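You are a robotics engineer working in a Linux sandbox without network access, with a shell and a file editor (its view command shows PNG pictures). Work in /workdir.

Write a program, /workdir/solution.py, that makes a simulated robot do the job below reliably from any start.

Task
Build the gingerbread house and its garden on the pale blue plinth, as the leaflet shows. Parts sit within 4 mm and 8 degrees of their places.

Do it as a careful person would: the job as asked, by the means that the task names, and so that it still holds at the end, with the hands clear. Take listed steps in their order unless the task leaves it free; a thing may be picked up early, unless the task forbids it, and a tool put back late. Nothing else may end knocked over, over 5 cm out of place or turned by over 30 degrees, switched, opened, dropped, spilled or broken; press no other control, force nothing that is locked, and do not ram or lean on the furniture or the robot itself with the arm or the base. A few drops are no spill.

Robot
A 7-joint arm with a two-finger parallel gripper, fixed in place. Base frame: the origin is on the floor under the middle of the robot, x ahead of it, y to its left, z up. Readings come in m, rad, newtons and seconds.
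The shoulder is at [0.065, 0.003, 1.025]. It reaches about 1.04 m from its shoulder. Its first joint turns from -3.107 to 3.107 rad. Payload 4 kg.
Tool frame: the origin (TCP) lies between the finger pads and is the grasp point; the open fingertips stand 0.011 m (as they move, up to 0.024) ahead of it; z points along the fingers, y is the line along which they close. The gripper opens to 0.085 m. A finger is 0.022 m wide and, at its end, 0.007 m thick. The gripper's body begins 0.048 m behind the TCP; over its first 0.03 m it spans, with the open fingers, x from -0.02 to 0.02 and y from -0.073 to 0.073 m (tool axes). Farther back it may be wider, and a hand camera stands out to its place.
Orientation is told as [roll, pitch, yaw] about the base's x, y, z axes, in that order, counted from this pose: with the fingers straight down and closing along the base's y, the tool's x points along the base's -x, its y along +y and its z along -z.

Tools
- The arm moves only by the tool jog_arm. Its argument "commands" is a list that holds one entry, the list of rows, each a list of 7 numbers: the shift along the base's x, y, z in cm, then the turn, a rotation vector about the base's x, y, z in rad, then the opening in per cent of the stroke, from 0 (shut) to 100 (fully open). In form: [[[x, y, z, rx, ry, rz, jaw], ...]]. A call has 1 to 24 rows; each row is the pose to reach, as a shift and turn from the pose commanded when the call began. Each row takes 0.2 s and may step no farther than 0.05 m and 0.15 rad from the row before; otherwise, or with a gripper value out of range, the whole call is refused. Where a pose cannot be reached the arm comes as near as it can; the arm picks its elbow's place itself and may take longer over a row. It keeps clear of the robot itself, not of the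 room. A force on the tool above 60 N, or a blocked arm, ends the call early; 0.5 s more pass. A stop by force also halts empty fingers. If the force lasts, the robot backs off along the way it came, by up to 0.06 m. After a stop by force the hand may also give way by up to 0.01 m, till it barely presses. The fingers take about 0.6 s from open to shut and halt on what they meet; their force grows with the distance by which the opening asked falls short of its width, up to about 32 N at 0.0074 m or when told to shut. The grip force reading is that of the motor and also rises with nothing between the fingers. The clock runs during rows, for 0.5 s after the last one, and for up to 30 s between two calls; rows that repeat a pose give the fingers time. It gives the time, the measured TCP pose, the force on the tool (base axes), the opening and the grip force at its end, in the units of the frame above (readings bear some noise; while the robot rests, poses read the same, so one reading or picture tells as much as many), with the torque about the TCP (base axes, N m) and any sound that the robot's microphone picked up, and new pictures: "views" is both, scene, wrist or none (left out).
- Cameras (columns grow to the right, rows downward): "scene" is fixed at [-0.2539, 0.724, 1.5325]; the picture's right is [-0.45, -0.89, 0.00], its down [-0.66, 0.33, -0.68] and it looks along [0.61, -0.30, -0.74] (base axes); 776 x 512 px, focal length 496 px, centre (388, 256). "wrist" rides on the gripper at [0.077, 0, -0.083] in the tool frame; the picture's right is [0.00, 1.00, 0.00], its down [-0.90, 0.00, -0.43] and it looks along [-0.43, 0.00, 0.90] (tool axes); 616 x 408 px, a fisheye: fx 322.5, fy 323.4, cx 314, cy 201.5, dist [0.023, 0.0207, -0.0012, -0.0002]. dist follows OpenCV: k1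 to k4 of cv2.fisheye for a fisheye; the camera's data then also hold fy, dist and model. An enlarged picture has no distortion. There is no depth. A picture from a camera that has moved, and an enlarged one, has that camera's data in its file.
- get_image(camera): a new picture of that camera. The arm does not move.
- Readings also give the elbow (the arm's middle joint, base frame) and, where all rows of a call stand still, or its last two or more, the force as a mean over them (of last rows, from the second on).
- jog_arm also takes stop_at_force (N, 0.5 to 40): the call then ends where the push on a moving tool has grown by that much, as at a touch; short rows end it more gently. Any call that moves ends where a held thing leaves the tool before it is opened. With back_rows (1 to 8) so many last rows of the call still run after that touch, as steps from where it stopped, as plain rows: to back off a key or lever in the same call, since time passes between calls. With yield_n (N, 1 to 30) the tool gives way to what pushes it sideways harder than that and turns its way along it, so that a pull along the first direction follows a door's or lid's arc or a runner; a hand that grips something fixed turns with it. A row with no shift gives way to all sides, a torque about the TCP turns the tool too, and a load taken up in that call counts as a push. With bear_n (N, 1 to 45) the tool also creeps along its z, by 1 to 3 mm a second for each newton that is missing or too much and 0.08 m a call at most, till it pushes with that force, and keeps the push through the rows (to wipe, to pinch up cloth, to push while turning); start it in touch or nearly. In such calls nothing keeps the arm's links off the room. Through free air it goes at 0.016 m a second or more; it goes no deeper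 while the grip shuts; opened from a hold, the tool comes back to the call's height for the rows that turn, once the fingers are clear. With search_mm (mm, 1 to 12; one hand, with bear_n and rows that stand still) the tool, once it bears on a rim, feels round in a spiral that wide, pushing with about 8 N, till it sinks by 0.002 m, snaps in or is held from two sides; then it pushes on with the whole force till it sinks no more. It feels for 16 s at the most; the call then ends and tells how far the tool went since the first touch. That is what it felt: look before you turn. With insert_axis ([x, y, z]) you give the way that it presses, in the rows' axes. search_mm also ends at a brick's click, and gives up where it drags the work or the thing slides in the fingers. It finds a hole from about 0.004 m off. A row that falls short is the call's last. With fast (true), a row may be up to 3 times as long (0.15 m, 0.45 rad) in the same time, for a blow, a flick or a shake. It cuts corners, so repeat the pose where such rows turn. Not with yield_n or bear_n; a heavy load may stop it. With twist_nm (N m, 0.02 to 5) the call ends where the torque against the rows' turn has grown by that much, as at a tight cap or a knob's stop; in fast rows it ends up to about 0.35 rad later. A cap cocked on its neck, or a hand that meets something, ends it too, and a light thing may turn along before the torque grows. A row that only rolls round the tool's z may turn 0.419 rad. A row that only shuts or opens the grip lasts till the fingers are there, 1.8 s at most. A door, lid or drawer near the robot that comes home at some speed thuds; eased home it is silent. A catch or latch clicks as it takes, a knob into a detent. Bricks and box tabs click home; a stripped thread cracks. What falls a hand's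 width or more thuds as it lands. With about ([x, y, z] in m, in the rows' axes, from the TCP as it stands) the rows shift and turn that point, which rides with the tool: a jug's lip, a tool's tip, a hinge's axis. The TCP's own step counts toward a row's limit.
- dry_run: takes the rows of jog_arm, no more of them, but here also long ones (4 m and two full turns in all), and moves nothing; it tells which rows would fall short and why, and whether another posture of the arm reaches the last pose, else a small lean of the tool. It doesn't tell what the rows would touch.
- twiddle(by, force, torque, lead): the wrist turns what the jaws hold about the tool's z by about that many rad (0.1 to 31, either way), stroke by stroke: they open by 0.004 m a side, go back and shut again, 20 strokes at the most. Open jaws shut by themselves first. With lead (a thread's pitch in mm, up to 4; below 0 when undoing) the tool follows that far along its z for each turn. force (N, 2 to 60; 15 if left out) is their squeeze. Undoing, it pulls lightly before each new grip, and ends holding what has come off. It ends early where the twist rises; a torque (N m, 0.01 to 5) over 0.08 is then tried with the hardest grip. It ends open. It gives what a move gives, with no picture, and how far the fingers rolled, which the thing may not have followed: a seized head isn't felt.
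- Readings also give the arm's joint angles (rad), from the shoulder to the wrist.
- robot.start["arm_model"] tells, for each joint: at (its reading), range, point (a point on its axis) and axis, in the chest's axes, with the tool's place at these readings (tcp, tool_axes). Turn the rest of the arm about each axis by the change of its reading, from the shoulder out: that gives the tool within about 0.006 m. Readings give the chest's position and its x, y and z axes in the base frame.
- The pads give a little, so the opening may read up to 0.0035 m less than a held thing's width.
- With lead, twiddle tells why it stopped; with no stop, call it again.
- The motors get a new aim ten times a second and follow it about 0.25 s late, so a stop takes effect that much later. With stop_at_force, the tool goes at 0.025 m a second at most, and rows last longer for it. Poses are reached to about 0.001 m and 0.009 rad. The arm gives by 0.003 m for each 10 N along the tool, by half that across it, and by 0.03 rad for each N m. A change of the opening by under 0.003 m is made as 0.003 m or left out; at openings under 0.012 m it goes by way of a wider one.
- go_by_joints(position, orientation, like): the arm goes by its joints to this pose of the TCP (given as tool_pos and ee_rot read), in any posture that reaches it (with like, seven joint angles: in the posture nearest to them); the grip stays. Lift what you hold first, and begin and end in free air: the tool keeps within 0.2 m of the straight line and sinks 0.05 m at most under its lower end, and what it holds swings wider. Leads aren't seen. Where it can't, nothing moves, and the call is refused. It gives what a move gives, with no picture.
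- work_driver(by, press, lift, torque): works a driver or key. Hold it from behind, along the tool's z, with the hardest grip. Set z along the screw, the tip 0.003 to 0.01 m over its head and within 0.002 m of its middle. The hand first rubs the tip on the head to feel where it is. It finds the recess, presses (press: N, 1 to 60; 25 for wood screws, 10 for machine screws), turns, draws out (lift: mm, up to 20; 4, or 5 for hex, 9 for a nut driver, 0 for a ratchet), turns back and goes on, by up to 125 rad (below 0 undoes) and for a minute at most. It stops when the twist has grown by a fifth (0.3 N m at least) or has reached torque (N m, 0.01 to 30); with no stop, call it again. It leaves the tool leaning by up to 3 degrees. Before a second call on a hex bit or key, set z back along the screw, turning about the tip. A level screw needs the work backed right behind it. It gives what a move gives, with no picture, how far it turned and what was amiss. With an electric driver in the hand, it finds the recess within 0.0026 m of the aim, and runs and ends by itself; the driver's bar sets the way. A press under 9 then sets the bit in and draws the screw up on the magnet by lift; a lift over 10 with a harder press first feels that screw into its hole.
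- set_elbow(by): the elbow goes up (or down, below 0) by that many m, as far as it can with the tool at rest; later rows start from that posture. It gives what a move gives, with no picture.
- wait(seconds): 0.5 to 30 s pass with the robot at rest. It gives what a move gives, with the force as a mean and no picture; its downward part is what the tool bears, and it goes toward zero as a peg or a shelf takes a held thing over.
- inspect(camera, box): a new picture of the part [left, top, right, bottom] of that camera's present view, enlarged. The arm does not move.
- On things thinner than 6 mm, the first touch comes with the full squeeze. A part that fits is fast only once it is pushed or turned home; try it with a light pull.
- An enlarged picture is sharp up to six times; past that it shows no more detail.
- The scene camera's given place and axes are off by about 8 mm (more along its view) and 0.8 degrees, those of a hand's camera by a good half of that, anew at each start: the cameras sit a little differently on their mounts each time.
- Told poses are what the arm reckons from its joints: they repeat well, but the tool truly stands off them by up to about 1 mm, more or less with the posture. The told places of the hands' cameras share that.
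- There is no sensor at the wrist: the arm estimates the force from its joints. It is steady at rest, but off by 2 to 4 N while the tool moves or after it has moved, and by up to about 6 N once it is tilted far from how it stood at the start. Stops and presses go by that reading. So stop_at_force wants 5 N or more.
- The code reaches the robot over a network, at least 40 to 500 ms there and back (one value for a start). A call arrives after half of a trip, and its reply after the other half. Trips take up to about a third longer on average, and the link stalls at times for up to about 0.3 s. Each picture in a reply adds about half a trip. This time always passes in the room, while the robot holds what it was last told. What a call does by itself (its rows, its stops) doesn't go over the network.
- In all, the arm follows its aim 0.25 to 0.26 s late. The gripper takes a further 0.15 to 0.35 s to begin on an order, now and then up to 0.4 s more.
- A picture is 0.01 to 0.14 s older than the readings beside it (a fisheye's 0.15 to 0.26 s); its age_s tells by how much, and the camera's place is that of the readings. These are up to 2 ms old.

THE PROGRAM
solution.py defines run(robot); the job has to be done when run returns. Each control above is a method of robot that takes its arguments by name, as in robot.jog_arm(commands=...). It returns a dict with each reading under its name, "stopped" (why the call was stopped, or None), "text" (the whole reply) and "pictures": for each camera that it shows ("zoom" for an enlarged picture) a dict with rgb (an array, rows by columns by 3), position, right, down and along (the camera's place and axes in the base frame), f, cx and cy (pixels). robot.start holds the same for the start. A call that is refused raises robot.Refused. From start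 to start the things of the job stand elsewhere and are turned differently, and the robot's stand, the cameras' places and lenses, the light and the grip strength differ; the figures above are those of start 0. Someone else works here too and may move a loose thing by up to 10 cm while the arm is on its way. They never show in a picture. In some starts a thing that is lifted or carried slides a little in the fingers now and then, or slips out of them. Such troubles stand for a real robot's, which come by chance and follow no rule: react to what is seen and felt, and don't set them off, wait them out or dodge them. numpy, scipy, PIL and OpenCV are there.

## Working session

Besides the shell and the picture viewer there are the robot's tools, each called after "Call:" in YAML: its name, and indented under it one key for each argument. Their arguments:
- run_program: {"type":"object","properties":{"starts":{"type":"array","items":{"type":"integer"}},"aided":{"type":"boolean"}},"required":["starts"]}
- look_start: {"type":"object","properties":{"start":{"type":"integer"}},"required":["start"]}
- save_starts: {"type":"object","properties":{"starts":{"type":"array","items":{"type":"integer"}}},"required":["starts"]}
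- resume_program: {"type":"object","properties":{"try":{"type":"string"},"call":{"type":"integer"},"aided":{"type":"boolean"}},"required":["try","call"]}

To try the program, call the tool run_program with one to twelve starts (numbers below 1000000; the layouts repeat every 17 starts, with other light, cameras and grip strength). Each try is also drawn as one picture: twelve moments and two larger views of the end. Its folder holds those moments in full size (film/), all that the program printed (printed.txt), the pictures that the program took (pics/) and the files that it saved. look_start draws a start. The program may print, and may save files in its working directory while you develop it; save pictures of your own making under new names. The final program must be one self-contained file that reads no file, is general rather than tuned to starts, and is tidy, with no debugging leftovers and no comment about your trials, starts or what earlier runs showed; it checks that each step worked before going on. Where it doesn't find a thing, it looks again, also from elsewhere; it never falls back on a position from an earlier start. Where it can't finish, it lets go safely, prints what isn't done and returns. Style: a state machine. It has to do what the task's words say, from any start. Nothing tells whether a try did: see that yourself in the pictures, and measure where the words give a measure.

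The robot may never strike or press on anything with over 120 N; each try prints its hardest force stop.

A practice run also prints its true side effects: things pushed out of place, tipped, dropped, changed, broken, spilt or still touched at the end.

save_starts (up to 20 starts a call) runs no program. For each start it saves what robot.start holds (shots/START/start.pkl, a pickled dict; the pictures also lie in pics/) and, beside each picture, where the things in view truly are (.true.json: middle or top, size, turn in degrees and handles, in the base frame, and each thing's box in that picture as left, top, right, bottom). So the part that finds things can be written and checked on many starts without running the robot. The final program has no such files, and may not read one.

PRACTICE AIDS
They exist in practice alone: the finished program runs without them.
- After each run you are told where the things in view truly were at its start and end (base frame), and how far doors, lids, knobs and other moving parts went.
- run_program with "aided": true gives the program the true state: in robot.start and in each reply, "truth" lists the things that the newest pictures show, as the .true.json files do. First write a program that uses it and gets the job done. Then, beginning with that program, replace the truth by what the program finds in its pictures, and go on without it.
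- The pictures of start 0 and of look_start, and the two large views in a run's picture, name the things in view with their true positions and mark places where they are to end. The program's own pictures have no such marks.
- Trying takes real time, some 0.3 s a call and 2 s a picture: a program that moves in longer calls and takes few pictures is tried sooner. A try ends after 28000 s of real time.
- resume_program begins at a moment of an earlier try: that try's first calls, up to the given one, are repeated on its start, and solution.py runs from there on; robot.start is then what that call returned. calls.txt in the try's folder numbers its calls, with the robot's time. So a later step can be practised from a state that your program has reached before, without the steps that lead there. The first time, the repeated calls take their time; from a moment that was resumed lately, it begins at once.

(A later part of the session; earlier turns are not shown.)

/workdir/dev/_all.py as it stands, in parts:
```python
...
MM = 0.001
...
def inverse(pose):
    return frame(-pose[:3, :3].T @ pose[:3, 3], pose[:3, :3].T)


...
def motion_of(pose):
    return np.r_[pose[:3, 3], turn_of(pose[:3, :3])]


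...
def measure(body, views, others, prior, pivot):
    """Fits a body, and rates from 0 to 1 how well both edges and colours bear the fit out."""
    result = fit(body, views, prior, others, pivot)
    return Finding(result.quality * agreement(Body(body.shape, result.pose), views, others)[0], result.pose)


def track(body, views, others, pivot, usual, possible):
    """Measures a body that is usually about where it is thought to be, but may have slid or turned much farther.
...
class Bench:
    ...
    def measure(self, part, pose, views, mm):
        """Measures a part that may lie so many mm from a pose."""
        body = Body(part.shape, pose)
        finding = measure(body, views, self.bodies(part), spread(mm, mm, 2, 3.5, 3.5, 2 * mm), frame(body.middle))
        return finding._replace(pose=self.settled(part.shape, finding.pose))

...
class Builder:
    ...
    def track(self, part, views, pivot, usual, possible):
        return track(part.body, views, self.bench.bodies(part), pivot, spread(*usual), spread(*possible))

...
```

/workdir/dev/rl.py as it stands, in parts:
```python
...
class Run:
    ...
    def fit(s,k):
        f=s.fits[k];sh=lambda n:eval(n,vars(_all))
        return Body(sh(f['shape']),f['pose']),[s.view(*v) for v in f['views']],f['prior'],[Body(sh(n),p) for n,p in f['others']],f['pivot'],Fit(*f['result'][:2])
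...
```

```bash
cd /workdir && cat dev/z_dev.py dev/ld.py dev/_all.py; for f in t31 t35 t37 t38; do echo "## $f"; cat dev/$f.py; done; ls runs | tr '\n' ' '
```

```text
# ==== DEV
import pickle, time, sys, traceback
LOG = {'fits': [], 'views': [], 'snaps': [], 'truth': []}
_txt = open('log.txt', 'w')
np.set_printoptions(suppress=True, linewidth=200)
NAMES = {id(v): k for k, v in list(globals().items()) if isinstance(v, Shape)}
NAMES.update({id(v): f'FIXTURES[{k}]' for k, v in enumerate(FIXTURES)})
CUR = {'state': '', 'calls': 0, 'time': 0, 'pics': 0, 'b': None}
def say(*a): print(*a, file=_txt, flush=True)
class Spy:
    def __init__(self, robot): self._r = robot; self.start = robot.start; self.Refused = robot.Refused
    def __getattr__(self, name):
        def call(**k):
            CUR['calls'] += 1
            try: r = getattr(self._r, name)(**k)
            except self._r.Refused as e:
                say('   REFUSED', name, str(e)[:200]); raise
            CUR['time'] = r.get('time_s', CUR['time']); CUR['pics'] += len(r.get('pictures') or {})
            if r.get('stopped'): say('   STOPPED', name, r['stopped'][:70], r.get('tool_pos'), r.get('contact_force'), r.get('gripper_width'), r.get('grip_force'))
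            if r.get('sound') or 'sound' in r.get('text', '').lower(): say('   SOUND', r.get('sound'), r['text'][-200:].replace('\n', ' '))
            if r.get('truth'): LOG['truth'].append((CUR['calls'], r['truth']))
            return r
        return call
_view0 = Cameras._view
def _view1(self, camera, picture):
    v = _view0(self, camera, picture); v.index = len(LOG['views'])
    LOG['views'].append(dict(n=CUR['pics'], call=CUR['calls'], camera=camera, pose=v.pose, focal=v.focal, centre=v.centre, fisheye=v.fisheye, white=v.white,
        tool=self.arm.pose, width=self.arm.width, elbow=self.arm.elbow, shoulder=self.arm.shoulder, state=CUR['state'], sum=int(v.rgb.sum())))
    return v
Cameras._view = _view1
def _note(who, body, views, others, pivot, prior, pose, text, **more):
    b = CUR['b']; d = motion_of(inverse(body.pose) @ pose)
    LOG['fits'].append(dict(who=who, state=CUR['state'], part=b.part and b.part.name, shape=NAMES[id(body.shape)], pose=body.pose, prior=prior, pivot=pivot,
        views=[(v.index, v.pose, v.white, v.blockers[0].pose) for v in views], others=[(NAMES[id(o.shape)], o.pose) for o in others], **more))
    say(f"   fit{len(LOG['fits'])-1} {who} {NAMES[id(body.shape)]} {text} d{(d[:3]/MM).round(1)}{(d[3:]/DEG).round(1)}")
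_fit0 = fit
def fit(body, views, prior, others=(), pivot=None):
    r = _fit0(body, views, prior, others, pivot)
    who = sys._getframe(1).f_code.co_name
    if who in ('calibrate', 'register_scene', 'sight_held'): _note(who, body, views, others, pivot, prior, r.pose, f'q{r.quality:.2f}', result=tuple(r))
    return r
_track0 = track
def track(body, views, others, pivot, usual, possible):
    r = _track0(body, views, others, pivot, usual, possible)
    _note(sys._getframe(2).f_code.co_name, body, views, others, pivot, usual, r.pose, f'm{r.merit:.2f}', result=(r.pose, r.merit, 0, usual), possible=possible, shade=views[0].shade if views else 0)
    return r
def _tell(name):
    f = getattr(Bench, name)
    def g(self, part, *a, **k):
        r = f(self, part, *a, **k)
        if sys._getframe(1).f_code.co_name != '<genexpr>':
            K = None if r.pose is None else inverse(self.kit) @ r.pose
            say(f'   {name} {part.name} m{r.merit:.2f}', '' if K is None else f'{(placed(K, part.shape.middle)/MM).round()} up{K[2,:3].round(1)} x{K[:3,0].round(1)}')
        return r
    setattr(Bench, name, g)
for _n in ('locate', 'seated', 'at_rest'): _tell(_n)
_grip0 = Arm.grip
def _grip1(self, o):
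    _grip0(self, o)
    if CUR['state'] == 'grip' and self.squeeze > .25: say(f'   ask {o:.1f} -> {self.width:.1f}/{self.squeeze:.1f}')
Arm.grip = _grip1
_follow0 = Arm.follow
def _follow1(self, poses, *a, **k):
    ok = _follow0(self, poses, *a, **k)
    if not ok: say('   SHORT', (motion_of(inverse(poses[-1]) @ self.pose)).round(3), self.joints.round(2), self.joints_for(self.pose).round(2))
    return ok
Arm.follow = _follow1
def _snap(b):
    return dict(calls=CUR['calls'], kit=b.kit, errors=dict(b.cameras.errors), whites=dict(b.cameras.whites), parts=[(p.pose, p.done) for p in b.bench.parts],
                opening=b.arm.opening, aim=b.arm.aim, arrivals=b.arm.arrivals)
def _wrap(name):
    f = getattr(Builder, name)
    @functools.wraps(f)
    def g(self, *a, **k):
        CUR['state'] = name; p = self.part
        if name == 'choose':
            LOG['snaps'].append(_snap(self)); pickle.dump(LOG, open('log.pkl', 'wb'))
            q = next((q for q in self.bench.parts if not q.done), None)
            if SKIP and q and self.attempts[q.name] >= 2: q.done = True; print('SKIPPED', q.name); say('SKIPPED', q.name)
            if sum(q.done for q in self.bench.parts) >= STOP_AFTER: return self.finish
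        s = ''
        if p is not None and p.pose is not None and self.plan is not None and name in ('align', 'insert', 'withdraw', 'release', 'check', 'choose'):
            d = motion_of(inverse(self.plan.place.goal) @ p.pose); s = f'off{(d[:3]/MM).round(1)}{(d[3:]/DEG).round(1)} done={p.done}'
        if name == 'grip' and self.plan:
            P = self.plan; K = inverse(self.kit) @ P.pick.pose @ P.grasp.pose; T = inverse(self.kit) @ P.place.goal @ P.grasp.pose
            s = f'plan {P.cost:.1f} g{P.grasp.cost:.1f} pk{P.pick.cost:.1f} z{K[:3,2].round(1)} x{K[:3,0].round(1)} -> z{T[:3,2].round(1)} x{T[:3,0].round(1)} r{len(P.place.route)} {P.final}'
        say(f"[{CUR['calls']} t{CUR['time']:.0f} c{time.process_time():.0f}] {name} {p.name if p and name in ('reach','examine','search','choose') else ''} w{self.arm.width:.1f} g{self.arm.squeeze:.1f} F{self.arm.force.round(0)} {s}")
        return f(self, *a, **k)
    setattr(Builder, name, g)
STOP_AFTER = 99
SKIP = False
RESUME = None
def run(robot):
    for n in STATES:
        if hasattr(Builder, n): _wrap(n)
    if RESUME:
        S = pickle.loads(bytes.fromhex(RESUME)); now = robot.start; spy = Spy(robot); spy.start = S['start']; CUR['calls'] = S['calls']
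        b = CUR['b'] = Builder(spy); b.arm._read({**now, 'stopped': None})
        b.kit = S['kit']; b.cameras.errors, b.cameras.whites = S['errors'], S['whites']; b.arm.opening, b.arm.aim, b.arm.arrivals = S['opening'], S['aim'], S['arrivals']
        b.bench = Bench(b.kit); b.planner = Planner(b.arm, b.cameras, b.bench)
        for p, (pose, done) in zip(b.bench.parts, S['parts']): p.pose, p.done = pose, done
        b.find_kit = b.choose
    else:
        b = CUR['b'] = Builder(Spy(robot))
    LOG['start'] = {k: v for k, v in b.robot.start.items() if k not in ('pictures', 'truth', 'text')}
    LOG['start']['pictures'] = {k: {**v, 'rgb': np.zeros(np.shape(v['rgb']), np.uint8)[:, :, :0]} for k, v in b.robot.start['pictures'].items()}
    try: b.run()
    except Exception: traceback.print_exc(); say(traceback.format_exc())
    finally:
        if b.bench: LOG['snaps'].append(_snap(b))
        pickle.dump(LOG, open('log.pkl', 'wb'))
STATES = 'find_kit calibrate survey choose search examine reach grip lift carry approach align insert withdraw release check let_go lost recover review finish set_aside check_plinth'.split()
import glob,json,sys,os,pickle
_src=''.join(open(f).read() for f in sorted(glob.glob('/workdir/src/[a-y]_*.py')))
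open('/workdir/dev/_all.py','w').write(_src)
from _all import *
def pic(f):
    c=json.load(open(f.replace('.png','.json')));c['rgb']=cv2.imread(f)[:,:,::-1].copy();return c
def save(f,ims,cols=3,scale=1):
    if scale!=1: ims=[cv2.resize(i,None,fx=scale,fy=scale,interpolation=cv2.INTER_AREA if scale<1 else cv2.INTER_CUBIC) for i in ims]
    W=max(i.shape[1] for i in ims);H=max(i.shape[0] for i in ims);M=np.zeros((H*((len(ims)+cols-1)//cols),W*min(cols,len(ims)),3),np.uint8)
    for k,i in enumerate(ims): M[(k//cols)*H:(k//cols)*H+i.shape[0],(k%cols)*W:(k%cols)*W+i.shape[1]]=i
    cv2.imwrite('/workdir/pics/'+f,M[:,:,::-1])
def draw(view,bodies,im=None,col=(0,255,255),others=(),s=1):
    if im is None: im=view.rgb.copy() if s==1 else cv2.resize(view.rgb,None,fx=s,fy=s,interpolation=cv2.INTER_CUBIC)
    for b in bodies:
        P,T,n1,n2,out,L,c=b.shape.edges;R=b.pose[:3,:3];P=placed(b.pose,P);e=view.eye-P
        f1=((n1@R.T)*e).sum(1)>0;f2=((n2@R.T)*e).sum(1)>0;d=(n1*n2).sum(1)
        k=(f1!=f2)|(f1&f2&((d<.85)|(d>.9999)));k&=view.sees(P,[*bodies,*others])
        for p,t,l in zip(P[k],T[k]@R.T,L[k]):
            u=((view.project([p-t*l*.3,p+t*l*.3])+.5)*s-.5)*16
            cv2.line(im,tuple(u[0].astype(int)),tuple(u[1].astype(int)),col,1,cv2.LINE_AA,4)
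    return im
np.set_printoptions(suppress=True,linewidth=200)
"""Builds the gingerbread house and its garden on the plinth, step by step as the leaflet shows.

The kit's parts are described by their shapes.  Each is found by fitting its shape to the pictures, gripped just
hard enough to carry it, measured again in the hand above its place, let down, and checked.  `Builder` is the state
machine that does this; everything before it is geometry, vision and arm handling.

Poses are 4 x 4 matrices in the base frame, in metres.  Shapes are written down in millimetres.
"""
import collections
import contextlib
import functools
import itertools
import math

import cv2
import numpy as np
from scipy.interpolate import interp1d
from scipy.ndimage import gaussian_filter1d
from scipy.optimize import least_squares
from scipy.spatial import ConvexHull
from scipy.spatial.transform import Rotation, Slerp

MM = 0.001
DEG = math.pi / 180
X_AXIS, Y_AXIS, UP = np.eye(3)


# ---------------------------------------------------------------------------------------------------- geometry

def turn(vector):
    """Rotation matrix of a rotation vector."""
    return cv2.Rodrigues(np.asarray(vector, float))[0]


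def turn_of(matrix):
    """Rotation vector of a rotation matrix."""
    return Rotation.from_matrix(matrix).as_rotvec()


def frame(position=(0, 0, 0), rotation=None):
    pose = np.eye(4)
    pose[:3, 3] = position
    if rotation is not None:
        pose[:3, :3] = rotation
    return pose


def at(x=0, y=0, z=0, yaw=0, pitch=0, roll=0):
    """Pose from millimetres and degrees."""
    rotation = turn(UP * yaw * DEG) @ turn(Y_AXIS * pitch * DEG) @ turn(X_AXIS * roll * DEG)
    return frame(np.array([x, y, z]) * MM, rotation)


def inverse(pose):
    return frame(-pose[:3, :3].T @ pose[:3, 3], pose[:3, :3].T)


def placed(pose, points):
    return np.asarray(points) @ pose[:3, :3].T + pose[:3, 3]


def shifted(pose, shift):
    return frame(pose[:3, 3] + shift, pose[:3, :3])


def motion(six):
    """Pose of a small motion: three shifts, then a rotation vector."""
    return frame(six[:3], turn(six[3:]))


def motion_of(pose):
    return np.r_[pose[:3, 3], turn_of(pose[:3, :3])]


def between(start, end, share):
    return start @ motion(share * motion_of(inverse(start) @ end))


def unit(vectors):
    return vectors / (np.linalg.norm(vectors, axis=-1, keepdims=True) + 1e-12)


def wrapped(angle):
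    return (angle + math.pi) % (2 * math.pi) - math.pi


def turn_between(a, b):
    """Rotation vector that takes the direction a to the direction b by the shortest way."""
    axis = np.cross(a, b)
    return unit(axis) * math.atan2(np.linalg.norm(axis), np.dot(a, b))


def box(x, y, z):
    """Corners of a box; a single number stands for the range from minus to plus that number."""
    return np.array(list(itertools.product(*[(-r, r) if np.isscalar(r) else r for r in (x, y, z)])), float)


def circle(x, y, radius, sides=24):
    angles = np.arange(sides) * 2 * math.pi / sides
    return np.c_[x + radius * np.cos(angles), y + radius * np.sin(angles)]


def rectangle(x, y, length, width):
    return np.array([[-1, -1], [1, -1], [1, 1], [-1, 1]]) * [length / 2, width / 2] + [x, y]


def stroke(start, end, width):
    start, end = np.array(start, float), np.array(end, float)
    side = unit(end - start)[::-1] * [-width / 2, width / 2]
    return np.array([start - side, end - side, end + side, start + side])


def mirrored(outline):
    return [(-a, b) for a, b in outline]


def slab(outline, thickness):
    """Corners of a plate whose outline lies in the x-z plane."""
    return np.array([(x, y, z) for x, z in outline for y in (-thickness / 2, thickness / 2)], float)


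def lathed(profile, sides=24):
    """Corners of a body of revolution about z, from (radius, height) pairs."""
    return np.vstack([np.c_[circle(0, 0, r, sides), np.full(sides, z)] for r, z in profile])


def farthest_shift(shape, before, after):
    """How far any corner of a shape is moved from one pose to another."""
    return np.linalg.norm(placed(after, shape.corners) - placed(before, shape.corners), axis=1).max()


class Shape:
    """A rigid thing: convex pieces with their colours, and marks (outlines on its faces).

    It keeps samples of its edges, for fitting to pictures, and of its skin, for colour and clearance tests.
    """

    def __init__(self, pieces, marks=(), rounding=0.0, spacing=2.5):
        self.rounding, self.spacing = rounding * MM, spacing * MM
        self.hulls = [ConvexHull(np.asarray(corners, float) * MM) for corners, _ in pieces]
        self.colours, self.marks = [colour for _, colour in pieces], marks
        faces = [hull.equations[np.unique(hull.equations.round(6), axis=0, return_index=True)[1]]
                 for hull in self.hulls]
        self.planes = np.vstack(faces)
        self.first_plane = np.cumsum([0] + [len(f) for f in faces[:-1]])
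        self.corners = np.vstack([hull.points[hull.vertices] for hull in self.hulls])
        self.low, self.high = self.corners.min(0), self.corners.max(0)
        self.middle = (self.low + self.high) / 2
        self.radius = np.linalg.norm(self.corners - self.middle, axis=1).max()

    def piece_distances(self, points):
        return np.maximum.reduceat(points @ self.planes[:, :3].T + self.planes[:, 3], self.first_plane, axis=1)

    def distance(self, points):
        """How far each point is outside the shape at least; negative inside."""
        return self.piece_distances(points).min(1)

    def hides(self, points, eye):
        """Whether the shape stands between each point and the eye."""
        ray = eye - points
        offset = points @ self.planes[:, :3].T + self.planes[:, 3] + 0.15 * MM
        rate = ray @ self.planes[:, :3].T
        crossing = -offset / np.where(np.abs(rate) < 1e-12, 1e-12, rate)
        enter = np.maximum.reduceat(np.where(rate <= -1e-12, crossing, 0.0), self.first_plane, axis=1)
        leave = np.minimum.reduceat(np.where(rate > -1e-12, crossing, 1.0), self.first_plane, axis=1)
        return (np.maximum(enter, 0) < np.minimum(leave, 1)).any(1)

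    def _bare(self, points, piece):
        distances = self.piece_distances(points)
        distances[:, piece] = 1
        return distances.min(1) > 0.1 * MM

    def _along(self, start, end):
        length = np.linalg.norm(end - start)
        count = int(min(40, max(1, round(length / self.spacing))))
        return start + np.outer((np.arange(count) + 0.5) / count, end - start), length / count
< truncated lines 313-1825 >
...(inverse(part.pose) @ pose)
        slid = np.linalg.norm(change[:3]) > 2.5 * MM or np.linalg.norm(change[3:]) > 3 * DEG
        if merit > 0.8 * part.seen:
            part.held, part.pose = part.held @ motion(change if slid else 0.7 * change), pose
        return arm.squeeze > 0.9 or merit > part.seen and (arm.squeeze > 0.4 or not slid)

    def tool_at(self, pose):
        """The pose to tell the arm for the held part to be at a pose."""
        return inverse(self.drift) @ pose @ inverse(self.part.held)

    def approach(self):
        """Brings the part right over its place."""
        if not self.sight_held():
            return self.lost
        for pose in self.plan.place.route:
            self.arm.move(self.tool_at(pose), speed=0.06, stop_at_force=12)
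        return self.align

    def align(self):
        """Measures the part over its place until it stands true."""
        if not self.sight_held():
            return self.lost
        if self.arm.width > self.held_width + 1.2:
            raise Stopped(f"the {self.part.name} is caught and pries the fingers open")
        entry = self.tool_at(self.plan.place.route[-1])
        miss = motion_of(inverse(entry @ self.part.held) @ self.arm.pose @ self.part.held)
        if (np.linalg.norm(miss[:2]) > 1.2 * MM or np.linalg.norm(miss[3:]) > 2 * DEG) and self.again("align", 8):
            self.arm.move(entry, **GENTLY)
            return self.align
        return self.insert

    def headroom(self, pose):
        """How many mm short of a pose the held part must stay for the fingers to keep off everything."""
        fingers, bodies = hand(round(self.arm.width), False), self.bench.bodies(self.part)
        return next((rise for rise in range(6) if gaps([Body(fingers, raised(pose, rise) @ inverse(self.part.held))],
                                                       bodies, MM).min() > 0), 6)

    def insert(self):
        """Lets the part down by stages, checking at each that it has gone in and not stayed on a rim."""
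        place, (x, y) = self.plan.place, NUDGES[self.tries["insert"]]
        goal = place.goal @ at(x, y)
        self.arm.move(self.tool_at(raised(goal, place.stages[0] - 1.5)), **GENTLY)
        for height in place.stages[1:]:
            target = raised(goal, height + self.headroom(raised(goal, height)))
            tool = shifted(self.arm.aim, (self.tool_at(target) - self.arm.aim)[2, 3] * UP)
            self.arm.feel(tool, 0.012, 8)
            if not self.sight_held():
                return self.lost
            held_back = height != place.stages[-1] and (self.arm.pose - tool)[2, 3] > 3 * MM
            if held_back or (inverse(target) @ self.part.pose)[2, 3] > 3 * MM:
                return self.withdraw
        return self.release

    def withdraw(self):
        """Lifts a part that did not go in, for another try."""
        retry = self.again("insert", len(NUDGES) - 1)
        if not retry and not self.plan.final:
            return self.release
        rise = (self.tool_at(self.plan.place.route[-1]) - self.arm.aim)[2, 3]
        self.arm.move(shifted(self.arm.aim, max(0.0, rise + 1 * MM) * UP), speed=0.03)
        return self.align if retry else self.set_aside

    def release(self):
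        """Opens the fingers and draws them off the part."""
        place = self.plan.place
        self.part.pose, self.holding = place.goal, False
        self.arm.grip(place.opening)
        self.arm.move(shifted(self.arm.aim, place.retreat), speed=0.05, stop_at_force=12)
        return self.check if self.plan.final else self.choose

    def confirm(self, part, views):
        """Measures a part that should be in its place, and notes whether it is."""
        merit, pose = self.track(part, views, part.pose, (1.2, 1.2, 1.2, 2, 2, 2), (3, 3, 3, 3, 3, 3))
        part.pose = pose if merit > part.seen else part.pose
        part.done = merit > 2 * part.seen and self.bench.sits_right(part)

    def check(self):
        """Looks whether the part has stayed in its place."""
        self.arm.rest()
        self.confirm(self.part, self.close_ups(self.part.body))
        if not self.part.done:
            self.beware(self.plan.place.goal)
        return self.choose

    # ------------------------------------------------------------------------------------------------ trouble

    def beware(self, pose):
        """Bears in mind that the present grasp did not work with the part at a pose."""
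        self.part.mishaps.append(pose @ self.plan.grasp.pose)

    def back_out(self):
        """Takes a held part that is over or in its place back along its way in."""
        entry, *way_out = map(self.tool_at, self.plan.place.route[::-1])
        x, y, rise = (entry - self.arm.aim)[:3, 3]
        if math.hypot(x, y) < 8 * MM and rise > -8 * MM:
            self.arm.move(shifted(self.arm.aim, max(0.0, rise) * UP), *way_out, **GENTLY)

    def let_go(self):
        """Opens the fingers where they are, and lifts them clear."""
        self.holding = False
        self.beware(self.plan.pick.pose)
        self.arm.grip(self.plan.pick.opening)
        self.arm.move(raised(self.arm.aim, 50), speed=0.05)
        return self.choose

    def lost(self):
        """The part has left the fingers."""
        print(f"the {self.part.name} has left the fingers")
        self.holding, self.part.pose, place = False, None, self.arm.pose[:3, 3]
        self.arm.grip(self.plan.place.opening)
        self.arm.move(raised(self.arm.aim, 45), speed=0.05, stop_at_force=12)
        return functools.partial(self.search, place)

    def set_aside(self):
        """Takes a part that will not go into its place to the rack or to a free spot, for a new grasp."""
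        self.beware(self.plan.place.goal)
        self.back_out()
        place = self.planner.refuge(self.part, self.plan.grasp)
        if place is None:
            return self.finish
        self.plan = self.plan._replace(place=place, final=False)
        self.tries.clear()
        return self.carry

    def recover(self, trouble):
        """After a move that ended early: backs off, and goes on from what the hand then holds."""
        print(f"stopped: {trouble}")
        if not self.again("recovery", 6):
            return self.finish
        if self.holding and not self.sight_held():
            return self.lost
        if not self.holding and self.plan is not None:
            self.arm.opening = max(self.arm.opening, self.plan.place.opening)
        self.arm.back_off()
        if self.bench is None:
            return self.find_kit
        if self.part is None and not any(part.done for part in self.bench.parts):
            return self.survey
        if self.holding:
            self.back_out()
            return self.set_aside if self.tries["recovery"] > 2 and self.plan.final else self.carry
        if self.plan is not None and self.part is not None:
            self.beware(self.plan.pick.pose)
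        return self.choose

    # ------------------------------------------------------------------------------------------------ the end

    def review(self):
        """Looks over the house from several sides, and takes up again whatever is no longer in its place."""
        self.attempts["review"] += 1
        if self.attempts["review"] > 2:
            return self.finish
        views = [view for y in (-60, 60) for view in self.look_around(self.bench.point(0, y, 25), 0.26, 3)]
        self.follow_plinth(views)
        for part in self.bench.parts:
            if not self.bench.covered(part) or part.home is None:
                self.confirm(part, views)
        return self.finish if all(part.done for part in self.bench.parts) else self.choose

    def finish(self):
        """Leaves the hand empty and clear of the house, and tells what is not done."""
        with contextlib.suppress(Stopped, self.robot.Refused):
            if self.holding:
                bottom = placed(self.arm.pose @ self.part.held, self.part.shape.corners)[:, 2].min()
                drop = bottom - self.bench.ground(self.arm.pose[:3, 3])[2]
                self.arm.feel(shifted(self.arm.aim, -drop * UP), 0.02, 5)
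                self.holding = False
                self.arm.grip(self.plan.place.opening)
                self.arm.move(raised(self.arm.aim, 50), speed=0.05)
        with contextlib.suppress(Stopped, self.robot.Refused):
            for tool in self.planner.viewpoints(self.bench.point(-60, -250, 0), 0.36, 1) if self.planner else ():
                self.go(tool)
        missing = [part.name for part in (self.bench.parts if self.bench else parts_in_order()) if not part.done]
        print(f"not done: {', '.join(missing)}" if missing else "the house and its garden are built")


def run(robot):
    Builder(robot).run()
## t31
from rl import *
import time
for d in sorted(sum([glob.glob(f'/workdir/runs/{a}*') for a in sys.argv[1:]],[])):
    R=Run(os.path.basename(d))
    for k,f in enumerate(R.fits):
        if 'possible' not in f or f['shape']=='PLINTH': continue
        c=motion_of(inverse(f['pose'])@f['result'][0])
        if np.linalg.norm(c[:3])>5*MM or np.linalg.norm(c[3:])>7*DEG and f['who']!='examine':
            b,V,prior,O,pv,r=R.fit(k)
            for v in V: v.shade=f['shade']
            n=track(b,V,O,pv,prior,f['possible'])
            print(os.path.basename(d)[4:],k,f['who'],f['shape'],f'old m{r.quality:.2f}',show(c),f'new m{n.merit:.2f}',show(motion_of(inverse(f['pose'])@n.pose)))
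## t35
from rl import *
rows=[]
for d in sorted(glob.glob('/workdir/runs/02[0-46-9]_*')+glob.glob('/workdir/runs/019_*')+glob.glob('/workdir/runs/03*')):
    try: L=pickle.load(open(d+'/log.pkl','rb'))
    except Exception as e: continue
    for k,f in enumerate(L['fits']):
        if f['who']=='sight_held' and f['shape']!='PLINTH':
            pv=f['pivot'];p0=f['pose'];p1=f['result'][0]
            m=motion_of(inverse(pv)@p1@inverse(p0)@pv)
            if np.linalg.norm(m[:3])>5*MM or np.linalg.norm(m[3:])>7*DEG:
                print(os.path.basename(d),k,f['state'],f['shape'],f"m{f['result'][1]:.2f}",show(m))
## t37
from t36 import *
names=[os.path.basename(d) for d in sorted(glob.glob('/workdir/runs/02[0-46]_*')) if os.path.exists(d+'/log.pkl')]
V={}
for n in names:
    try:
        v=calviews(n)
        if len(v)==5: V[n]=v
    except Exception as e: print(n,'skip',repr(e)[:60])
names=list(V);print(len(names))
# a,h,pad,t,tip,L,af,tipp,y0,x0
def edges(p):
    a,h,pad,t,tip,L,af,tipp,y0,tilt=p;E=[];u=np.linspace(.15,.85,8)[:,None]
    for s in (1,-1):
        for A,B in (((a,h+pad*.3,tip),(a,h+t,tip)),((a,h,tipp),(-af,h,tipp)),((-af,h,tipp),(-af,h,tip-L)),((a,h+t,tip),(a,h+t,tip-L)),((a,h+pad,tip),(a,h+pad,tip-L)),((a,h+pad,tip-L),(a,h+t,tip-L))):
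            A,B=np.array(A),np.array(B);P=A+u*(B-A);P[:,1]+=tilt*(P[:,2]-tip)/57.3;P[:,1]=P[:,1]*s+y0;E.append(P)
    return np.array(E)*MM
p=np.array([10,42.6,2,7.4,8,35,11,8,.4,0]);T=np.zeros((len(names),3))
for it,span in enumerate((7,4,3,2.5)):
    obs=[]
    for n,t in zip(names,T):
        v=V[n][0];px=v.project(edges(p)+t*MM);tan=unit(px[:,-1]-px[:,0]);nor=tan[:,::-1]*[-1,1]
        g=np.arange(-span-1,span+1.01,.25);lines=px[:,:,None]+nor[:,None,None]*g[:,None]
        C=0
        for w in V[n]:
            im=w.sample(w.logs,lines.reshape(-1,len(g),2));C=C+np.linalg.norm(gaussian_filter1d(im,3.6,axis=1,order=1),axis=2)
        C=C.reshape(12,2,4,-1).mean(2);k=C[...,4:-4].argmax(-1)+4;i,j=np.indices(k.shape);b,h_,a_=C[i,j,k-1],C[i,j,k],C[i,j,k+1]
        off=g[k]+.25*np.clip(.5*(a_-b)/(2*h_-a_-b+1e-9),-1,1);obs.append((px.reshape(12,2,4,2).mean(2)+nor[:,None]*off[...,None],nor))
    def res(x):
        p=x[:10];T=x[10:].reshape(-1,3);E=edges(p)
        r=[((V[n][0].project(E+t*MM).reshape(12,2,4,2).mean(2)-o)*nor[:,None]).sum(-1).ravel() for n,t,(o,nor) in zip(names,T,obs)]
        return np.r_[np.ravel(r),T.mean(0)*50,(p[9]-0)*50,(p[1]-42.6)*200]
    R=least_squares(res,np.r_[p,T.ravel()],loss='soft_l1',f_scale=.3);p=R.x[:10];T=R.x[10:].reshape(-1,3)
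    print(p.round(2),'rms px',np.median(np.abs(R.fun)).round(3))
r=R.fun[:-5].reshape(len(names),12,2);print('edge bias',np.median(r,0).round(2).tolist());print('edge sd',r.std(0).mean(1).round(2))
for n,t in zip(names,T): print(n,t.round(2),end=' | ')
print(T.std(0))
## t38
from rl import *
rows=collections.defaultdict(list);per=collections.defaultdict(list)
P={p.name:p for p in parts_in_order()}
for d in sorted(glob.glob('/workdir/runs/02[346]_*')+glob.glob('/workdir/runs/02[7-9]_*')+glob.glob('/workdir/runs/03*')):
    if len(sys.argv)>1 and not os.path.basename(d).startswith(tuple(sys.argv[1:])): continue
    L=pickle.load(open(d+'/log.pkl','rb'));kit=L['snaps'][-1]['kit'];F=L['fits']
    for name,p in P.items():
        if p.home is None or p.shape is CANDY: continue
        f=[x for x in F if x['part']==name and x['shape']!='PLINTH' and x['state']!='review']
        st=[x['state'] for x in f]
        if st[:4]!=['reach','grip','approach','align'] or st.count('approach')>1 or st.count('align')>2 or 'check' not in st: continue
        def ax(x,ref):
            tool=x['views'][0][3];s=np.sign(tool[:3,0]@ref[:3,0]);return np.array([ref[:3,0]*s,ref[:3,2]])
        home=kit@p.home;goal=kit@p.goal
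        a=ax(f[1],home)@(f[1]['result'][0]-home)[:3,3]
        b=ax(f[2],goal)@(f[2]['result'][0]-f[2]['pose'])[:3,3]
        b2=ax(f[3],goal)@(f[3]['result'][0]-f[3]['pose'])[:3,3]
        ins=[x for x in f if x['state']=='insert']
        r=ax(ins[-1],goal)@(ins[-1]['result'][0]-goal)[:3,3]
        c=f[st.index('check')];c=ax(c,goal)@(c['result'][0]-goal)[:3,3]
        rows[f[0]['shape']].append(np.r_[a,b,b2,r,c]/MM)
        if 'GABLE' in f[0]['shape'] or 'WALL' in f[0]['shape']: per[os.path.basename(d)].append(np.r_[a,b,b2,r,c]/MM)
print('rack x z | hand x z | align x z | inserted x z | seated x z')
for k,v in rows.items(): v=np.array(v);print(f'{k:13}',len(v),v.mean(0).round(1),'sd',v.std(0).round(1))
for k,v in per.items(): print(k,np.mean(v,0).round(1))
002_start12 003_start12 004_start12 005_start12 006_start12 007_start12 008_start12 009_start12 010_start12 011_start12 012_start0 012_start1 013_start19 013_start20 013_start21 013_start22 013_start23 013_start24 013_start25 013_start27 014_start12 015_start0 015_start12 015_start19 016_start0 016_start19 016_start21 017_start12 017_start19 017_start20 017_start21 017_start23 017_start25 018_start26 018_start28 018_start30 018_start31 019_start17 019_start18 019_start22 019_start24 019_start27 019_start28 019_start32 019_start33 020_start34 020_start35 020_start36 020_start38 020_start40 020_start41 021_start34 021_start36 022_start34 023_start34 023_start35 023_start36 023_start38 023_start40 023_start41 024_start37 024_start39 024_start42 024_start43 024_start44 024_start45 024_start46 024_start47 024_start48 024_start49 024_start50 025_start0 026_start44 026_start49 026_start51 026_start52 026_start53 026_start54 026_start55 026_start56 026_start57 026_start58 
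```

```bash
cd /workdir/dev && python t35.py 2>&1 | cut -c1-120 | tail -60
```

```text
023_start34 199 insert CANDY m0.19 [4.  0.2 3. ][ 0.1 -9.2  0.1]
023_start40 88 lift CHIMNEY m0.21 [ 3.   1.2 22. ][-0.  -2.2 -3.4]
024_start37 204 insert CANDY m0.28 [3.4 0.2 1.8][ 0.2 -8.   0.2]
024_start39 173 insert ORANGE_GUMDROP m0.51 [-22.9  -0.2  24.6][0.1 0.5 0.6]
024_start44 69 insert WALL m0.54 [ 1.9 -0.1 -8.8][-0.5 -0.3 -0.1]
024_start44 75 insert WALL m0.55 [  2.    0.3 -10.2][0.9 0.  0.2]
024_start46 59 approach PANEL m0.51 [ 0.  -0.   5.1][-0.  -0.6 -4.3]
024_start47 115 insert DARK_TREE m0.61 [-2.  -0.1  6.4][0.4 8.7 0. ]
024_start49 174 align ORANGE_GUMDROP m0.54 [-18.8  -0.9  20.3][0.3 1.3 1.4]
024_start49 186 align ORANGE_GUMDROP m0.53 [-12.5  -0.1  13.7][0.1 3.4 0.3]
024_start49 198 align ORANGE_GUMDROP m0.50 [-14.5  -0.3  15.7][0.2 3.5 0.7]
024_start49 210 align ORANGE_GUMDROP m0.49 [-12.6  -0.1  13.4][0.2 2.7 0.1]
024_start49 222 align ORANGE_GUMDROP m0.51 [-9.8 -0.2 10.9][0.1 2.7 0.3]
024_start49 234 align ORANGE_GUMDROP m0.48 [-18.7   0.3  20.9][-0.2  0.9 -0.4]
024_start49 246 align ORANGE_GUMDROP m0.53 [-10.2   0.1  10.9][ 0.3  6.4 -0.1]
024_start50 198 insert CANDY m0.19 [ 3.6 -0.1  1. ][ 0.1 -8.8  0.1]
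026_start44 20 insert DOOR_GABLE m0.68 [-5.1 -0.4 -6.2][-0.2  7.5  0.2]
026_start44 28 insert DOOR_GABLE m0.65 [-6.   0.2 -6. ][-0.   5.6 -0. ]
026_start44 36 insert DOOR_GABLE m0.63 [-6.3 -0.1 -6.1][0.2 7.3 0. ]
026_start44 44 insert DOOR_GABLE m0.69 [-6.4  0.  -5.7][-0.3  6.6 -0.2]
026_start44 52 insert DOOR_GABLE m0.72 [-7.6  0.6 -6.8][0.6 3.1 0. ]
026_start44 92 insert DOOR_GABLE m0.77 [ 4.3 -0.5 -4.6][ 0.6 -9.4  0.2]
026_start44 102 insert DOOR_GABLE m0.68 [-1.  -0.2 -9.3][ 0.5 -2.8  0.5]
026_start44 110 insert DOOR_GABLE m0.74 [ 1.5 -0.  -5.5][-0.3 -3.1  0.1]
026_start44 262 insert FIGURE m0.63 [ 0.7 -0.1 -9.2][ 0.1  4.7 -0.3]
026_start44 270 insert FIGURE m0.65 [-3.6 -0.3 -9.1][0.2 5.9 0.6]
026_start44 286 insert FIGURE m0.55 [ 0.8  0.2 -7.5][-1.  11.1 -0.8]
026_start49 204 insert CANDY m0.32 [-0.8 -0.3 -6. ][-0.5  0.6  0.1]
026_start49 210 insert CANDY m0.21 [4.6 0.1 2.4][  0.3 -11.5   0.2]
026_start53 189 insert ORANGE_GUMDROP m0.48 [-20.7  -0.1 -29.7][ 0.  -5.5  0.5]
026_start53 193 recover ORANGE_GUMDROP m0.29 [-3.4  0.1 -4.4][  0.4 -13.9  -0.2]
026_start53 197 recover ORANGE_GUMDROP m0.53 [22.4 -0.2 26.7][ 0.2  1.1 -0.2]
026_start53 224 insert CANDY m0.20 [-27.9   0.3   8.6][ 0.7  5.6 -0.7]
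026_start54 193 insert ORANGE_GUMDROP m0.49 [-19.9  -0.2  22.6][ 0.2 -4.6  0.2]
026_start55 60 approach PANEL m0.65 [1.2 0.1 6.9][-0.7  2.2  1.6]
026_start55 206 insert CANDY m0.16 [ 5.  -0.3 -1.4][  0.4 -10.7   0.1]
```

```bash
cd /workdir/dev && cat > t41.py <<'E'
from rl import *
for d in sorted(glob.glob('/workdir/runs/02[346]_*')):
    R=Run(os.path.basename(d))
    for k,f in enumerate(R.fits):
        if f['who']!='sight_held' or f['shape']=='PLINTH': continue
        pv=f['pivot'];mo=lambda p:motion_of(inverse(pv)@p@inverse(f['pose'])@pv);c=mo(f['result'][0])
        if np.linalg.norm(c[:3])>5*MM:
            b,V,prior,O,pv,r=R.fit(k)
            for v in V: v.shade=f['shade']
            u=measure(b,V,O,prior,pv);n=track(b,V,O,pv,prior,f['possible'])
            print(os.path.basename(d)[4:],k,f['shape'][:8],f'old m{r.quality:.2f}',(c[[0,2]]/MM).round(),f'usual m{u.merit:.2f}',(mo(u.pose)[[0,2]]/MM).round(),f'new m{n.merit:.2f}',(mo(n.pose)[[0,2]]/MM).round())
E
python t41.py
```

```text
start34 199 CANDY old m0.19 [4. 3.] usual m0.10 [ 0. -0.] new m0.10 [ 0. -0.]
start40 88 CHIMNEY old m0.21 [ 3. 22.] usual m0.02 [-1.  1.] new m0.21 [ 3. 22.]
start39 173 ORANGE_G old m0.51 [-23.  25.] usual m0.31 [ 0. -0.] new m0.31 [ 0. -0.]
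start44 69 WALL old m0.54 [ 2. -9.] usual m0.54 [ 2. -9.] new m0.54 [ 2. -9.]
start44 75 WALL old m0.55 [  2. -10.] usual m0.39 [ 1. -4.] new m0.55 [  2. -10.]
start46 59 PANEL old m0.51 [0. 5.] usual m0.51 [0. 5.] new m0.51 [0. 5.]
start47 115 DARK_TRE old m0.61 [-2.  6.] usual m0.50 [0. 0.] new m0.50 [0. 0.]
start49 174 ORANGE_G old m0.54 [-19.  20.] usual m0.32 [-0. -0.] new m0.32 [-0. -0.]
start49 186 ORANGE_G old m0.53 [-12.  14.] usual m0.29 [ 1. -0.] new m0.29 [ 1. -0.]
start49 198 ORANGE_G old m0.50 [-14.  16.] usual m0.34 [-0.  0.] new m0.34 [-0.  0.]
start49 210 ORANGE_G old m0.49 [-13.  13.] usual m0.29 [ 0. -1.] new m0.29 [ 0. -1.]
start49 222 ORANGE_G old m0.51 [-10.  11.] usual m0.34 [ 0. -0.] new m0.34 [ 0. -0.]
start49 234 ORANGE_G old m0.48 [-19.  21.] usual m0.31 [ 0. -1.] new m0.31 [ 0. -1.]
start49 246 ORANGE_G old m0.53 [-10.  11.] usual m0.34 [ 0. -0.] new m0.34 [ 0. -0.]
start44 20 DOOR_GAB old m0.68 [-5. -6.] usual m0.50 [ 1. -4.] new m0.68 [-5. -6.]
start44 28 DOOR_GAB old m0.65 [-6. -6.] usual m0.37 [-0. -3.] new m0.65 [-6. -6.]
start44 36 DOOR_GAB old m0.63 [-6. -6.] usual m0.41 [-2. -5.] new m0.63 [-6. -6.]
start44 44 DOOR_GAB old m0.69 [-6. -6.] usual m0.41 [-2. -1.] new m0.69 [-6. -6.]
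start44 52 DOOR_GAB old m0.72 [-8. -7.] usual m0.47 [-2. -0.] new m0.72 [-8. -7.]
start44 92 DOOR_GAB old m0.77 [ 4. -5.] usual m0.56 [ 2. -2.] new m0.77 [ 4. -5.]
start44 102 DOOR_GAB old m0.68 [-1. -9.] usual m0.52 [-0. -5.] new m0.68 [-1. -9.]
start44 110 DOOR_GAB old m0.74 [ 1. -5.] usual m0.59 [ 1. -2.] new m0.74 [ 1. -5.]
start44 262 FIGURE old m0.63 [ 1. -9.] usual m0.48 [-2. -2.] new m0.63 [ 1. -9.]
start44 270 FIGURE old m0.65 [-4. -9.] usual m0.52 [-2. -3.] new m0.65 [-4. -9.]
start44 286 FIGURE old m0.55 [ 1. -7.] usual m0.41 [-0. -0.] new m0.55 [ 1. -7.]
start49 204 CANDY old m0.32 [-1. -6.] usual m0.23 [0. 0.] new m0.32 [-1. -6.]
start49 210 CANDY old m0.21 [5. 2.] usual m0.10 [-0.  0.] new m0.21 [5. 2.]
start53 189 ORANGE_G old m0.48 [-21. -30.] usual m0.36 [-0. -0.] new m0.48 [-21. -30.]
start53 193 ORANGE_G old m0.29 [-3. -4.] usual m0.17 [2. 3.] new m0.29 [-3. -4.]
start53 197 ORANGE_G old m0.53 [22. 27.] usual m0.04 [1. 1.] new m0.53 [22. 27.]
start53 224 CANDY old m0.20 [-28.   9.] usual m0.12 [-0.  0.] new m0.20 [-28.   9.]
start54 193 ORANGE_G old m0.49 [-20.  23.] usual m0.34 [-1.  0.] new m0.49 [-20.  23.]
start55 60 PANEL old m0.65 [1. 7.] usual m0.65 [1. 7.] new m0.65 [1. 7.]
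start55 206 CANDY old m0.16 [ 5. -1.] usual m0.08 [0. 0.] new m0.16 [ 5. -1.]
```

```bash
cd /workdir && grep -h "withdraw\|\] insert" runs/026_start44/log.txt | sed -e 's/  */ /g' -e 's/\[ /[/g' | cut -c1-130 | awk '/withdraw/{print p; print} {p=$0}' | head -40; echo; grep -H "withdraw" runs/02[34]_*/log.txt runs/026_start{49,5}*/log.txt | sed -e 's/  */ /g' -e 's/\[ /[/g' -e 's/runs.//' -e 's/.log.txt//' | cut -c1-140
```

```text
[61 t109 c32] insert w6.7 g3.0 F[-2. -1. -2.] off[-0. 0.5 16.6][0.3 -0.2 -0.2] done=False
[72 t117 c33] withdraw w6.7 g3.3 F[0. 2. 1.] off[4.1 -0.4 7.9][-0.1 -7.8 -0.1] done=False
[82 t123 c34] insert w6.7 g2.8 F[-0. 0. -2.] off[0.7 -0. 17.1][-0.2 -0.4 -0.1] done=False
[93 t132 c35] withdraw w6.7 g3.3 F[-3. 2. 2.] off[2.5 -0.2 7.3][-0.1 -7.2 -0.1] done=False
[103 t138 c36] insert w6.7 g2.7 F[-3. 1. -3.] off[0.2 0. 16.8][0.1 -0. 0.1] done=False
[114 t146 c37] withdraw w6.7 g2.6 F[-2. 2. 1.] off[3.7 -0.3 6.8][0.2 -8.1 0. ] done=False
[124 t153 c38] insert w6.7 g3.1 F[-2. 1. -1.] off[0.1 0.3 16.2][-0.2 -0.3 0.1] done=False
[135 t161 c39] withdraw w6.7 g3.3 F[-1. 2. 1.] off[2.7 0.2 6.5][-0.7 -7.5 0.6] done=False
[145 t167 c40] insert w6.7 g3.0 F[-0. -0. -2.] off[0.1 0.2 16.4][0.2 -0.5 0. ] done=False
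[156 t176 c41] withdraw w6.7 g2.8 F[-0. 2. 0.] off[0.5 -0.1 8.8][0.2 -4.3 0. ] done=False
[222 t236 c45] insert w6.7 g3.1 F[-1. 0. -1.] off[-0.3 0.6 15.9][-0.1 -0.3 -0.1] done=False
[233 t244 c46] withdraw w6.7 g3.7 F[-2. 1. 2.] off[1. 0.3 4.6][-0.3 0.1 -0.1] done=False
[243 t250 c46] insert w6.7 g3.5 F[-3. 1. -1.] off[-0.4 0.4 17.2][0. 0.1 -0.2] done=False
[254 t258 c46] withdraw w6.7 g3.5 F[-2. 1. 2.] off[-0.5 0.1 4.2][0.3 -1.8 -0.1] done=False
[264 t264 c48] insert w6.7 g3.3 F[-3. 0. -2.] off[0.2 0.3 17.8][0.2 -0.3 -0.2] done=False
[275 t273 c49] withdraw w6.7 g3.4 F[-1. 2. 2.] off[6.2 -1.4 6.3][-0.2 -9.7 -0.4] done=False
[290 t282 c51] insert w6.7 g2.6 F[0. 1. -3.] off[-1. 0.3 16.6][-0. 0.3 0.3] done=False
[301 t291 c51] withdraw w7.2 g3.1 F[-0. 1. 2.] off[4.9 0.2 9.5][-0.5 -2.6 0. ] done=False
[311 t297 c53] insert w6.7 g2.8 F[-2. 1. -2.] off[-0.7 0.4 16.9][-0. -0.2 0.2] done=False
[322 t306 c54] withdraw w6.7 g3.1 F[-3. 1. 1.] off[3.5 -0.1 6.3][-0.2 -4.2 0.2] done=False
[866 t968 c112] insert w6.7 g4.3 F[-2. -1. -2.] off[0.1 -0.5 17.3][0.1 0.5 -0.2] done=False
[877 t976 c112] withdraw w6.7 g4.1 F[-3. -0. 2.] off[-1.1 -0.1 10.2][-0.4 -4.5 -0. ] done=False
[887 t982 c113] insert w6.7 g3.9 F[-1. 0. -1.] off[-0. 0.3 16.7][0.2 -0.4 0.1] done=False
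[898 t990 c114] withdraw w6.7 g3.8 F[-3. -0. 2.] off[-4.2 0.6 8.8][0.3 -6.1 -0.5] done=False
[913 t999 c115] insert w6.7 g3.6 F[-2. 2. -0.] off[0.9 0.4 17.5][-0.4 -2.3 -0.1] done=False
[924 t1007 c116] withdraw w6.7 g3.2 F[-2. 1. 2.] off[-0.7 -0.9 9. ][0.1 1.1 -0.2] done=False
[929 t1010 c116] insert w6.7 g3.7 F[-1. 2. -2.] off[0.3 -1. 19.3][0.3 -2.1 -0. ] done=False
[940 t1018 c117] withdraw w6.7 g3.8 F[-2. 1. 3.] off[4.3 -0.4 8.4][-1.1 -11.3 0.7] done=False
[950 t1024 c118] insert w6.7 g4.2 F[-1. 1. -2.] off[-0.6 0.4 17. ][-0.1 2.1 0.9] done=False
[961 t1032 c119] withdraw w6.7 g3.4 F[-1. 3. 1.] off[-0.7 0.9 13. ][0.6 4. -0.3] done=False

023_start41:[155 t220 c31] withdraw w6.8 g2.7 F[-2. -2. 3.] off[0.2 0.9 12.5][0.8 -0.2 0. ] done=False
023_start41:[817 t1086 c72] withdraw w6.8 g3.4 F[2. -4. 4.] off[-0.2 1.3 11.7][0.5 1.8 -0.9] done=False
023_start41:[828 t1095 c72] withdraw w6.8 g4.3 F[2. -4. 4.] off[0. 0.6 11.8][-0.4 0.8 0.1] done=False
023_start41:[839 t1105 c73] withdraw w6.8 g4.4 F[0. -3. 2.] off[1.7 0.6 12. ][-0.2 0.8 -0.2] done=False
023_start41:[855 t1118 c74] withdraw w6.8 g4.0 F[3. -2. 3.] off[-0.7 0.6 12.2][-0.3 0.9 0. ] done=False
023_start41:[866 t1127 c75] withdraw w6.8 g4.0 F[1. -4. 4.] off[-0.2 1.6 12.3][0. 0.8 -0.6] done=False
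024_start44:[227 t268 c45] withdraw w6.7 g2.7 F[-2. 1. -1.] off[0.2 -3.3 10.7][-1.7 0.6 -0.1] done=False
024_start44:[243 t279 c46] withdraw w6.7 g3.3 F[-0. -0. 2.] off[-0.2 0. 10.7][0.6 0.5 -0. ] done=False
026_start49:[781 t1071 c108] withdraw w10.0 g2.2 F[3. 1. 0.] off[-0.4 -0.3 14.2][-0.6 -0.6 -0.3] done=False
026_start53:[758 t1144 c111] withdraw w17.6 g2.2 F[-1. 0. 1.] off[14.2 -0.2 40.8][0. -5.5 -0.4] done=False
```

```bash
cd /workdir && cat dev/t36.py | head -60; cd dev; python t38.py | head -14
```

```text
from rl import *
def calviews(n):
    R=Run(n);S=R.L['snaps'][-1];out=[]
    idx=sorted({f['views'][0][0] for f in R.fits if f['who']=='calibrate'})[-5:]
    for i in idx:
        d=R.L['views'][i];v=R.view(i,pose=inverse(d['tool'])@d['pose']@S['errors']['wrist']);v.blockers=[];v.white=None;out.append(v)
    return out
def tips(p):
    a,h,pad,t,tip,L,a2=p
    f=[box(a,(h,h+pad),(tip-L,tip)),box(a2,(h+pad,h+t),(tip-L,tip))]
    return Shape([(c*[1,s,1],'dark') for c in f for s in (1,-1)])
def tips2(p):
    a,h,pad,t,tip,L=p
    return Shape([(box(a,(h,h+t),(tip-L,tip))*[1,s,1],'dark') for s in (1,-1)],[(at(a,0,0,pitch=90),rectangle(-(tip-L/2),s*(h+(pad+t)/2),L,t-pad),'dark') for s in (1,-1)],spacing=1.5)
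if __name__=='__main__':
    V={n:calviews(n) for n in ('026_start44','026_start56','026_start51','024_start47','023_start36','026_start57')}
    p=np.array([11,42.6,2,7,8.5,37.5]);poses={n:np.eye(4) for n in V}
    def ev(p,prior):
        S=tips2(p);r={n:fit(Body(S,poses[n]),V[n],prior) for n in V};return np.mean([x.quality for x in r.values()]),r
    q,r=ev(p,spread(1.5,1.5,1.5,.1,.1,.1));poses={n:r[n].pose for n in V};print(q,[show(motion_of(x)) for x in poses.values()])
    for step in (.6,.3):
        for k in (0,2,3,5):
            for s in (1,-1):
                while True:
                    p2=p.copy();p2[k]+=s*step;q2,r2=ev(p2,spread(.6,.6,.6,.1,.1,.1))
                    if q2>q+.001: p,q,r=p2,q2,r2
                    else: break
        print(p,q,[show(motion_of(x.pose)) for x in r.values()])
    ims=[]
    for n in list(V)[:2]:
        im=draw(V[n][1],[Body(tips2(p),r[n].pose)],s=4);ims.append(np.hstack([im[950:1550,400:1000],im[950:1550,1500:2100]]))
    save('m.png',ims,1)
rack x z | hand x z | align x z | inserted x z | seated x z
DOOR_GABLE    26 [-0.5 -0.   0.2  0.9 -0.   0.2  0.   0.6 -0.1  0.7] sd [0.5 0.2 0.7 0.6 0.3 0.4 0.3 0.5 0.6 0.8]
WINDOW_GABLE  27 [-0.3  0.   0.4  1.4  0.   0.2 -0.1  1.  -0.1  1.2] sd [0.6 0.4 0.8 0.7 0.4 0.4 1.1 0.5 0.8 0.7]
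WALL          51 [-0.9  0.1  0.6  1.  -0.1 -0.  -0.   0.8 -0.2  0.9] sd [0.4 0.3 0.7 0.7 0.3 0.4 0.3 0.3 0.4 0.5]
DARK_TREE     52 [-0.8 -0.3  0.2  0.8 -0.  -0.  -0.2  0.  -0.1 -0.2] sd [0.4 0.1 0.6 0.6 0.4 0.4 0.5 0.9 0.7 0.8]
LIGHT_TREE    52 [-0.9  0.2  0.4  1.3  0.1  0.4 -0.   0.1 -0.1 -0.1] sd [0.4 0.  0.7 0.7 0.3 0.4 0.4 0.3 0.3 0.5]
DOOR          26 [-0.8  0.3  1.3  1.4  0.2  0.3  0.1  1.  -0.   1. ] sd [0.4 0.1 0.5 0.4 0.3 0.3 0.3 0.3 0.5 0.8]
FIGURE        25 [-1.   0.4  0.   0.5 -0.1 -0.1 -0.4  0.6 -0.4  0.8] sd [0.9 0.1 0.7 0.6 0.4 0.5 0.7 0.4 0.7 1. ]
FENCE         49 [-0.9  0.1 -0.   0.5  0.2  0.3 -0.1  0.7 -0.3  0.8] sd [0.5 0.1 0.9 0.7 0.5 0.5 0.4 0.4 0.6 0.7]
023_start34 [-0.2  0.1  0.3  0.9 -0.2  0.1  0.1  0.6 -0.5  0.3]
023_start35 [-0.6  0.5  0.4  0.4 -0.1  0.1 -0.2  0.6 -0.2  0.9]
023_start36 [-0.3  0.2 -0.6  0.9 -0.   0.4  0.1  0.7 -0.1  0.4]
023_start38 [-1.  -0.   0.8  1.4 -0.2  0.3  0.   1.  -0.2  1.2]
023_start40 [-1.  -0.2  0.5  1.4 -0.1 -0.2 -0.1  1.  -0.3  1. ]
```

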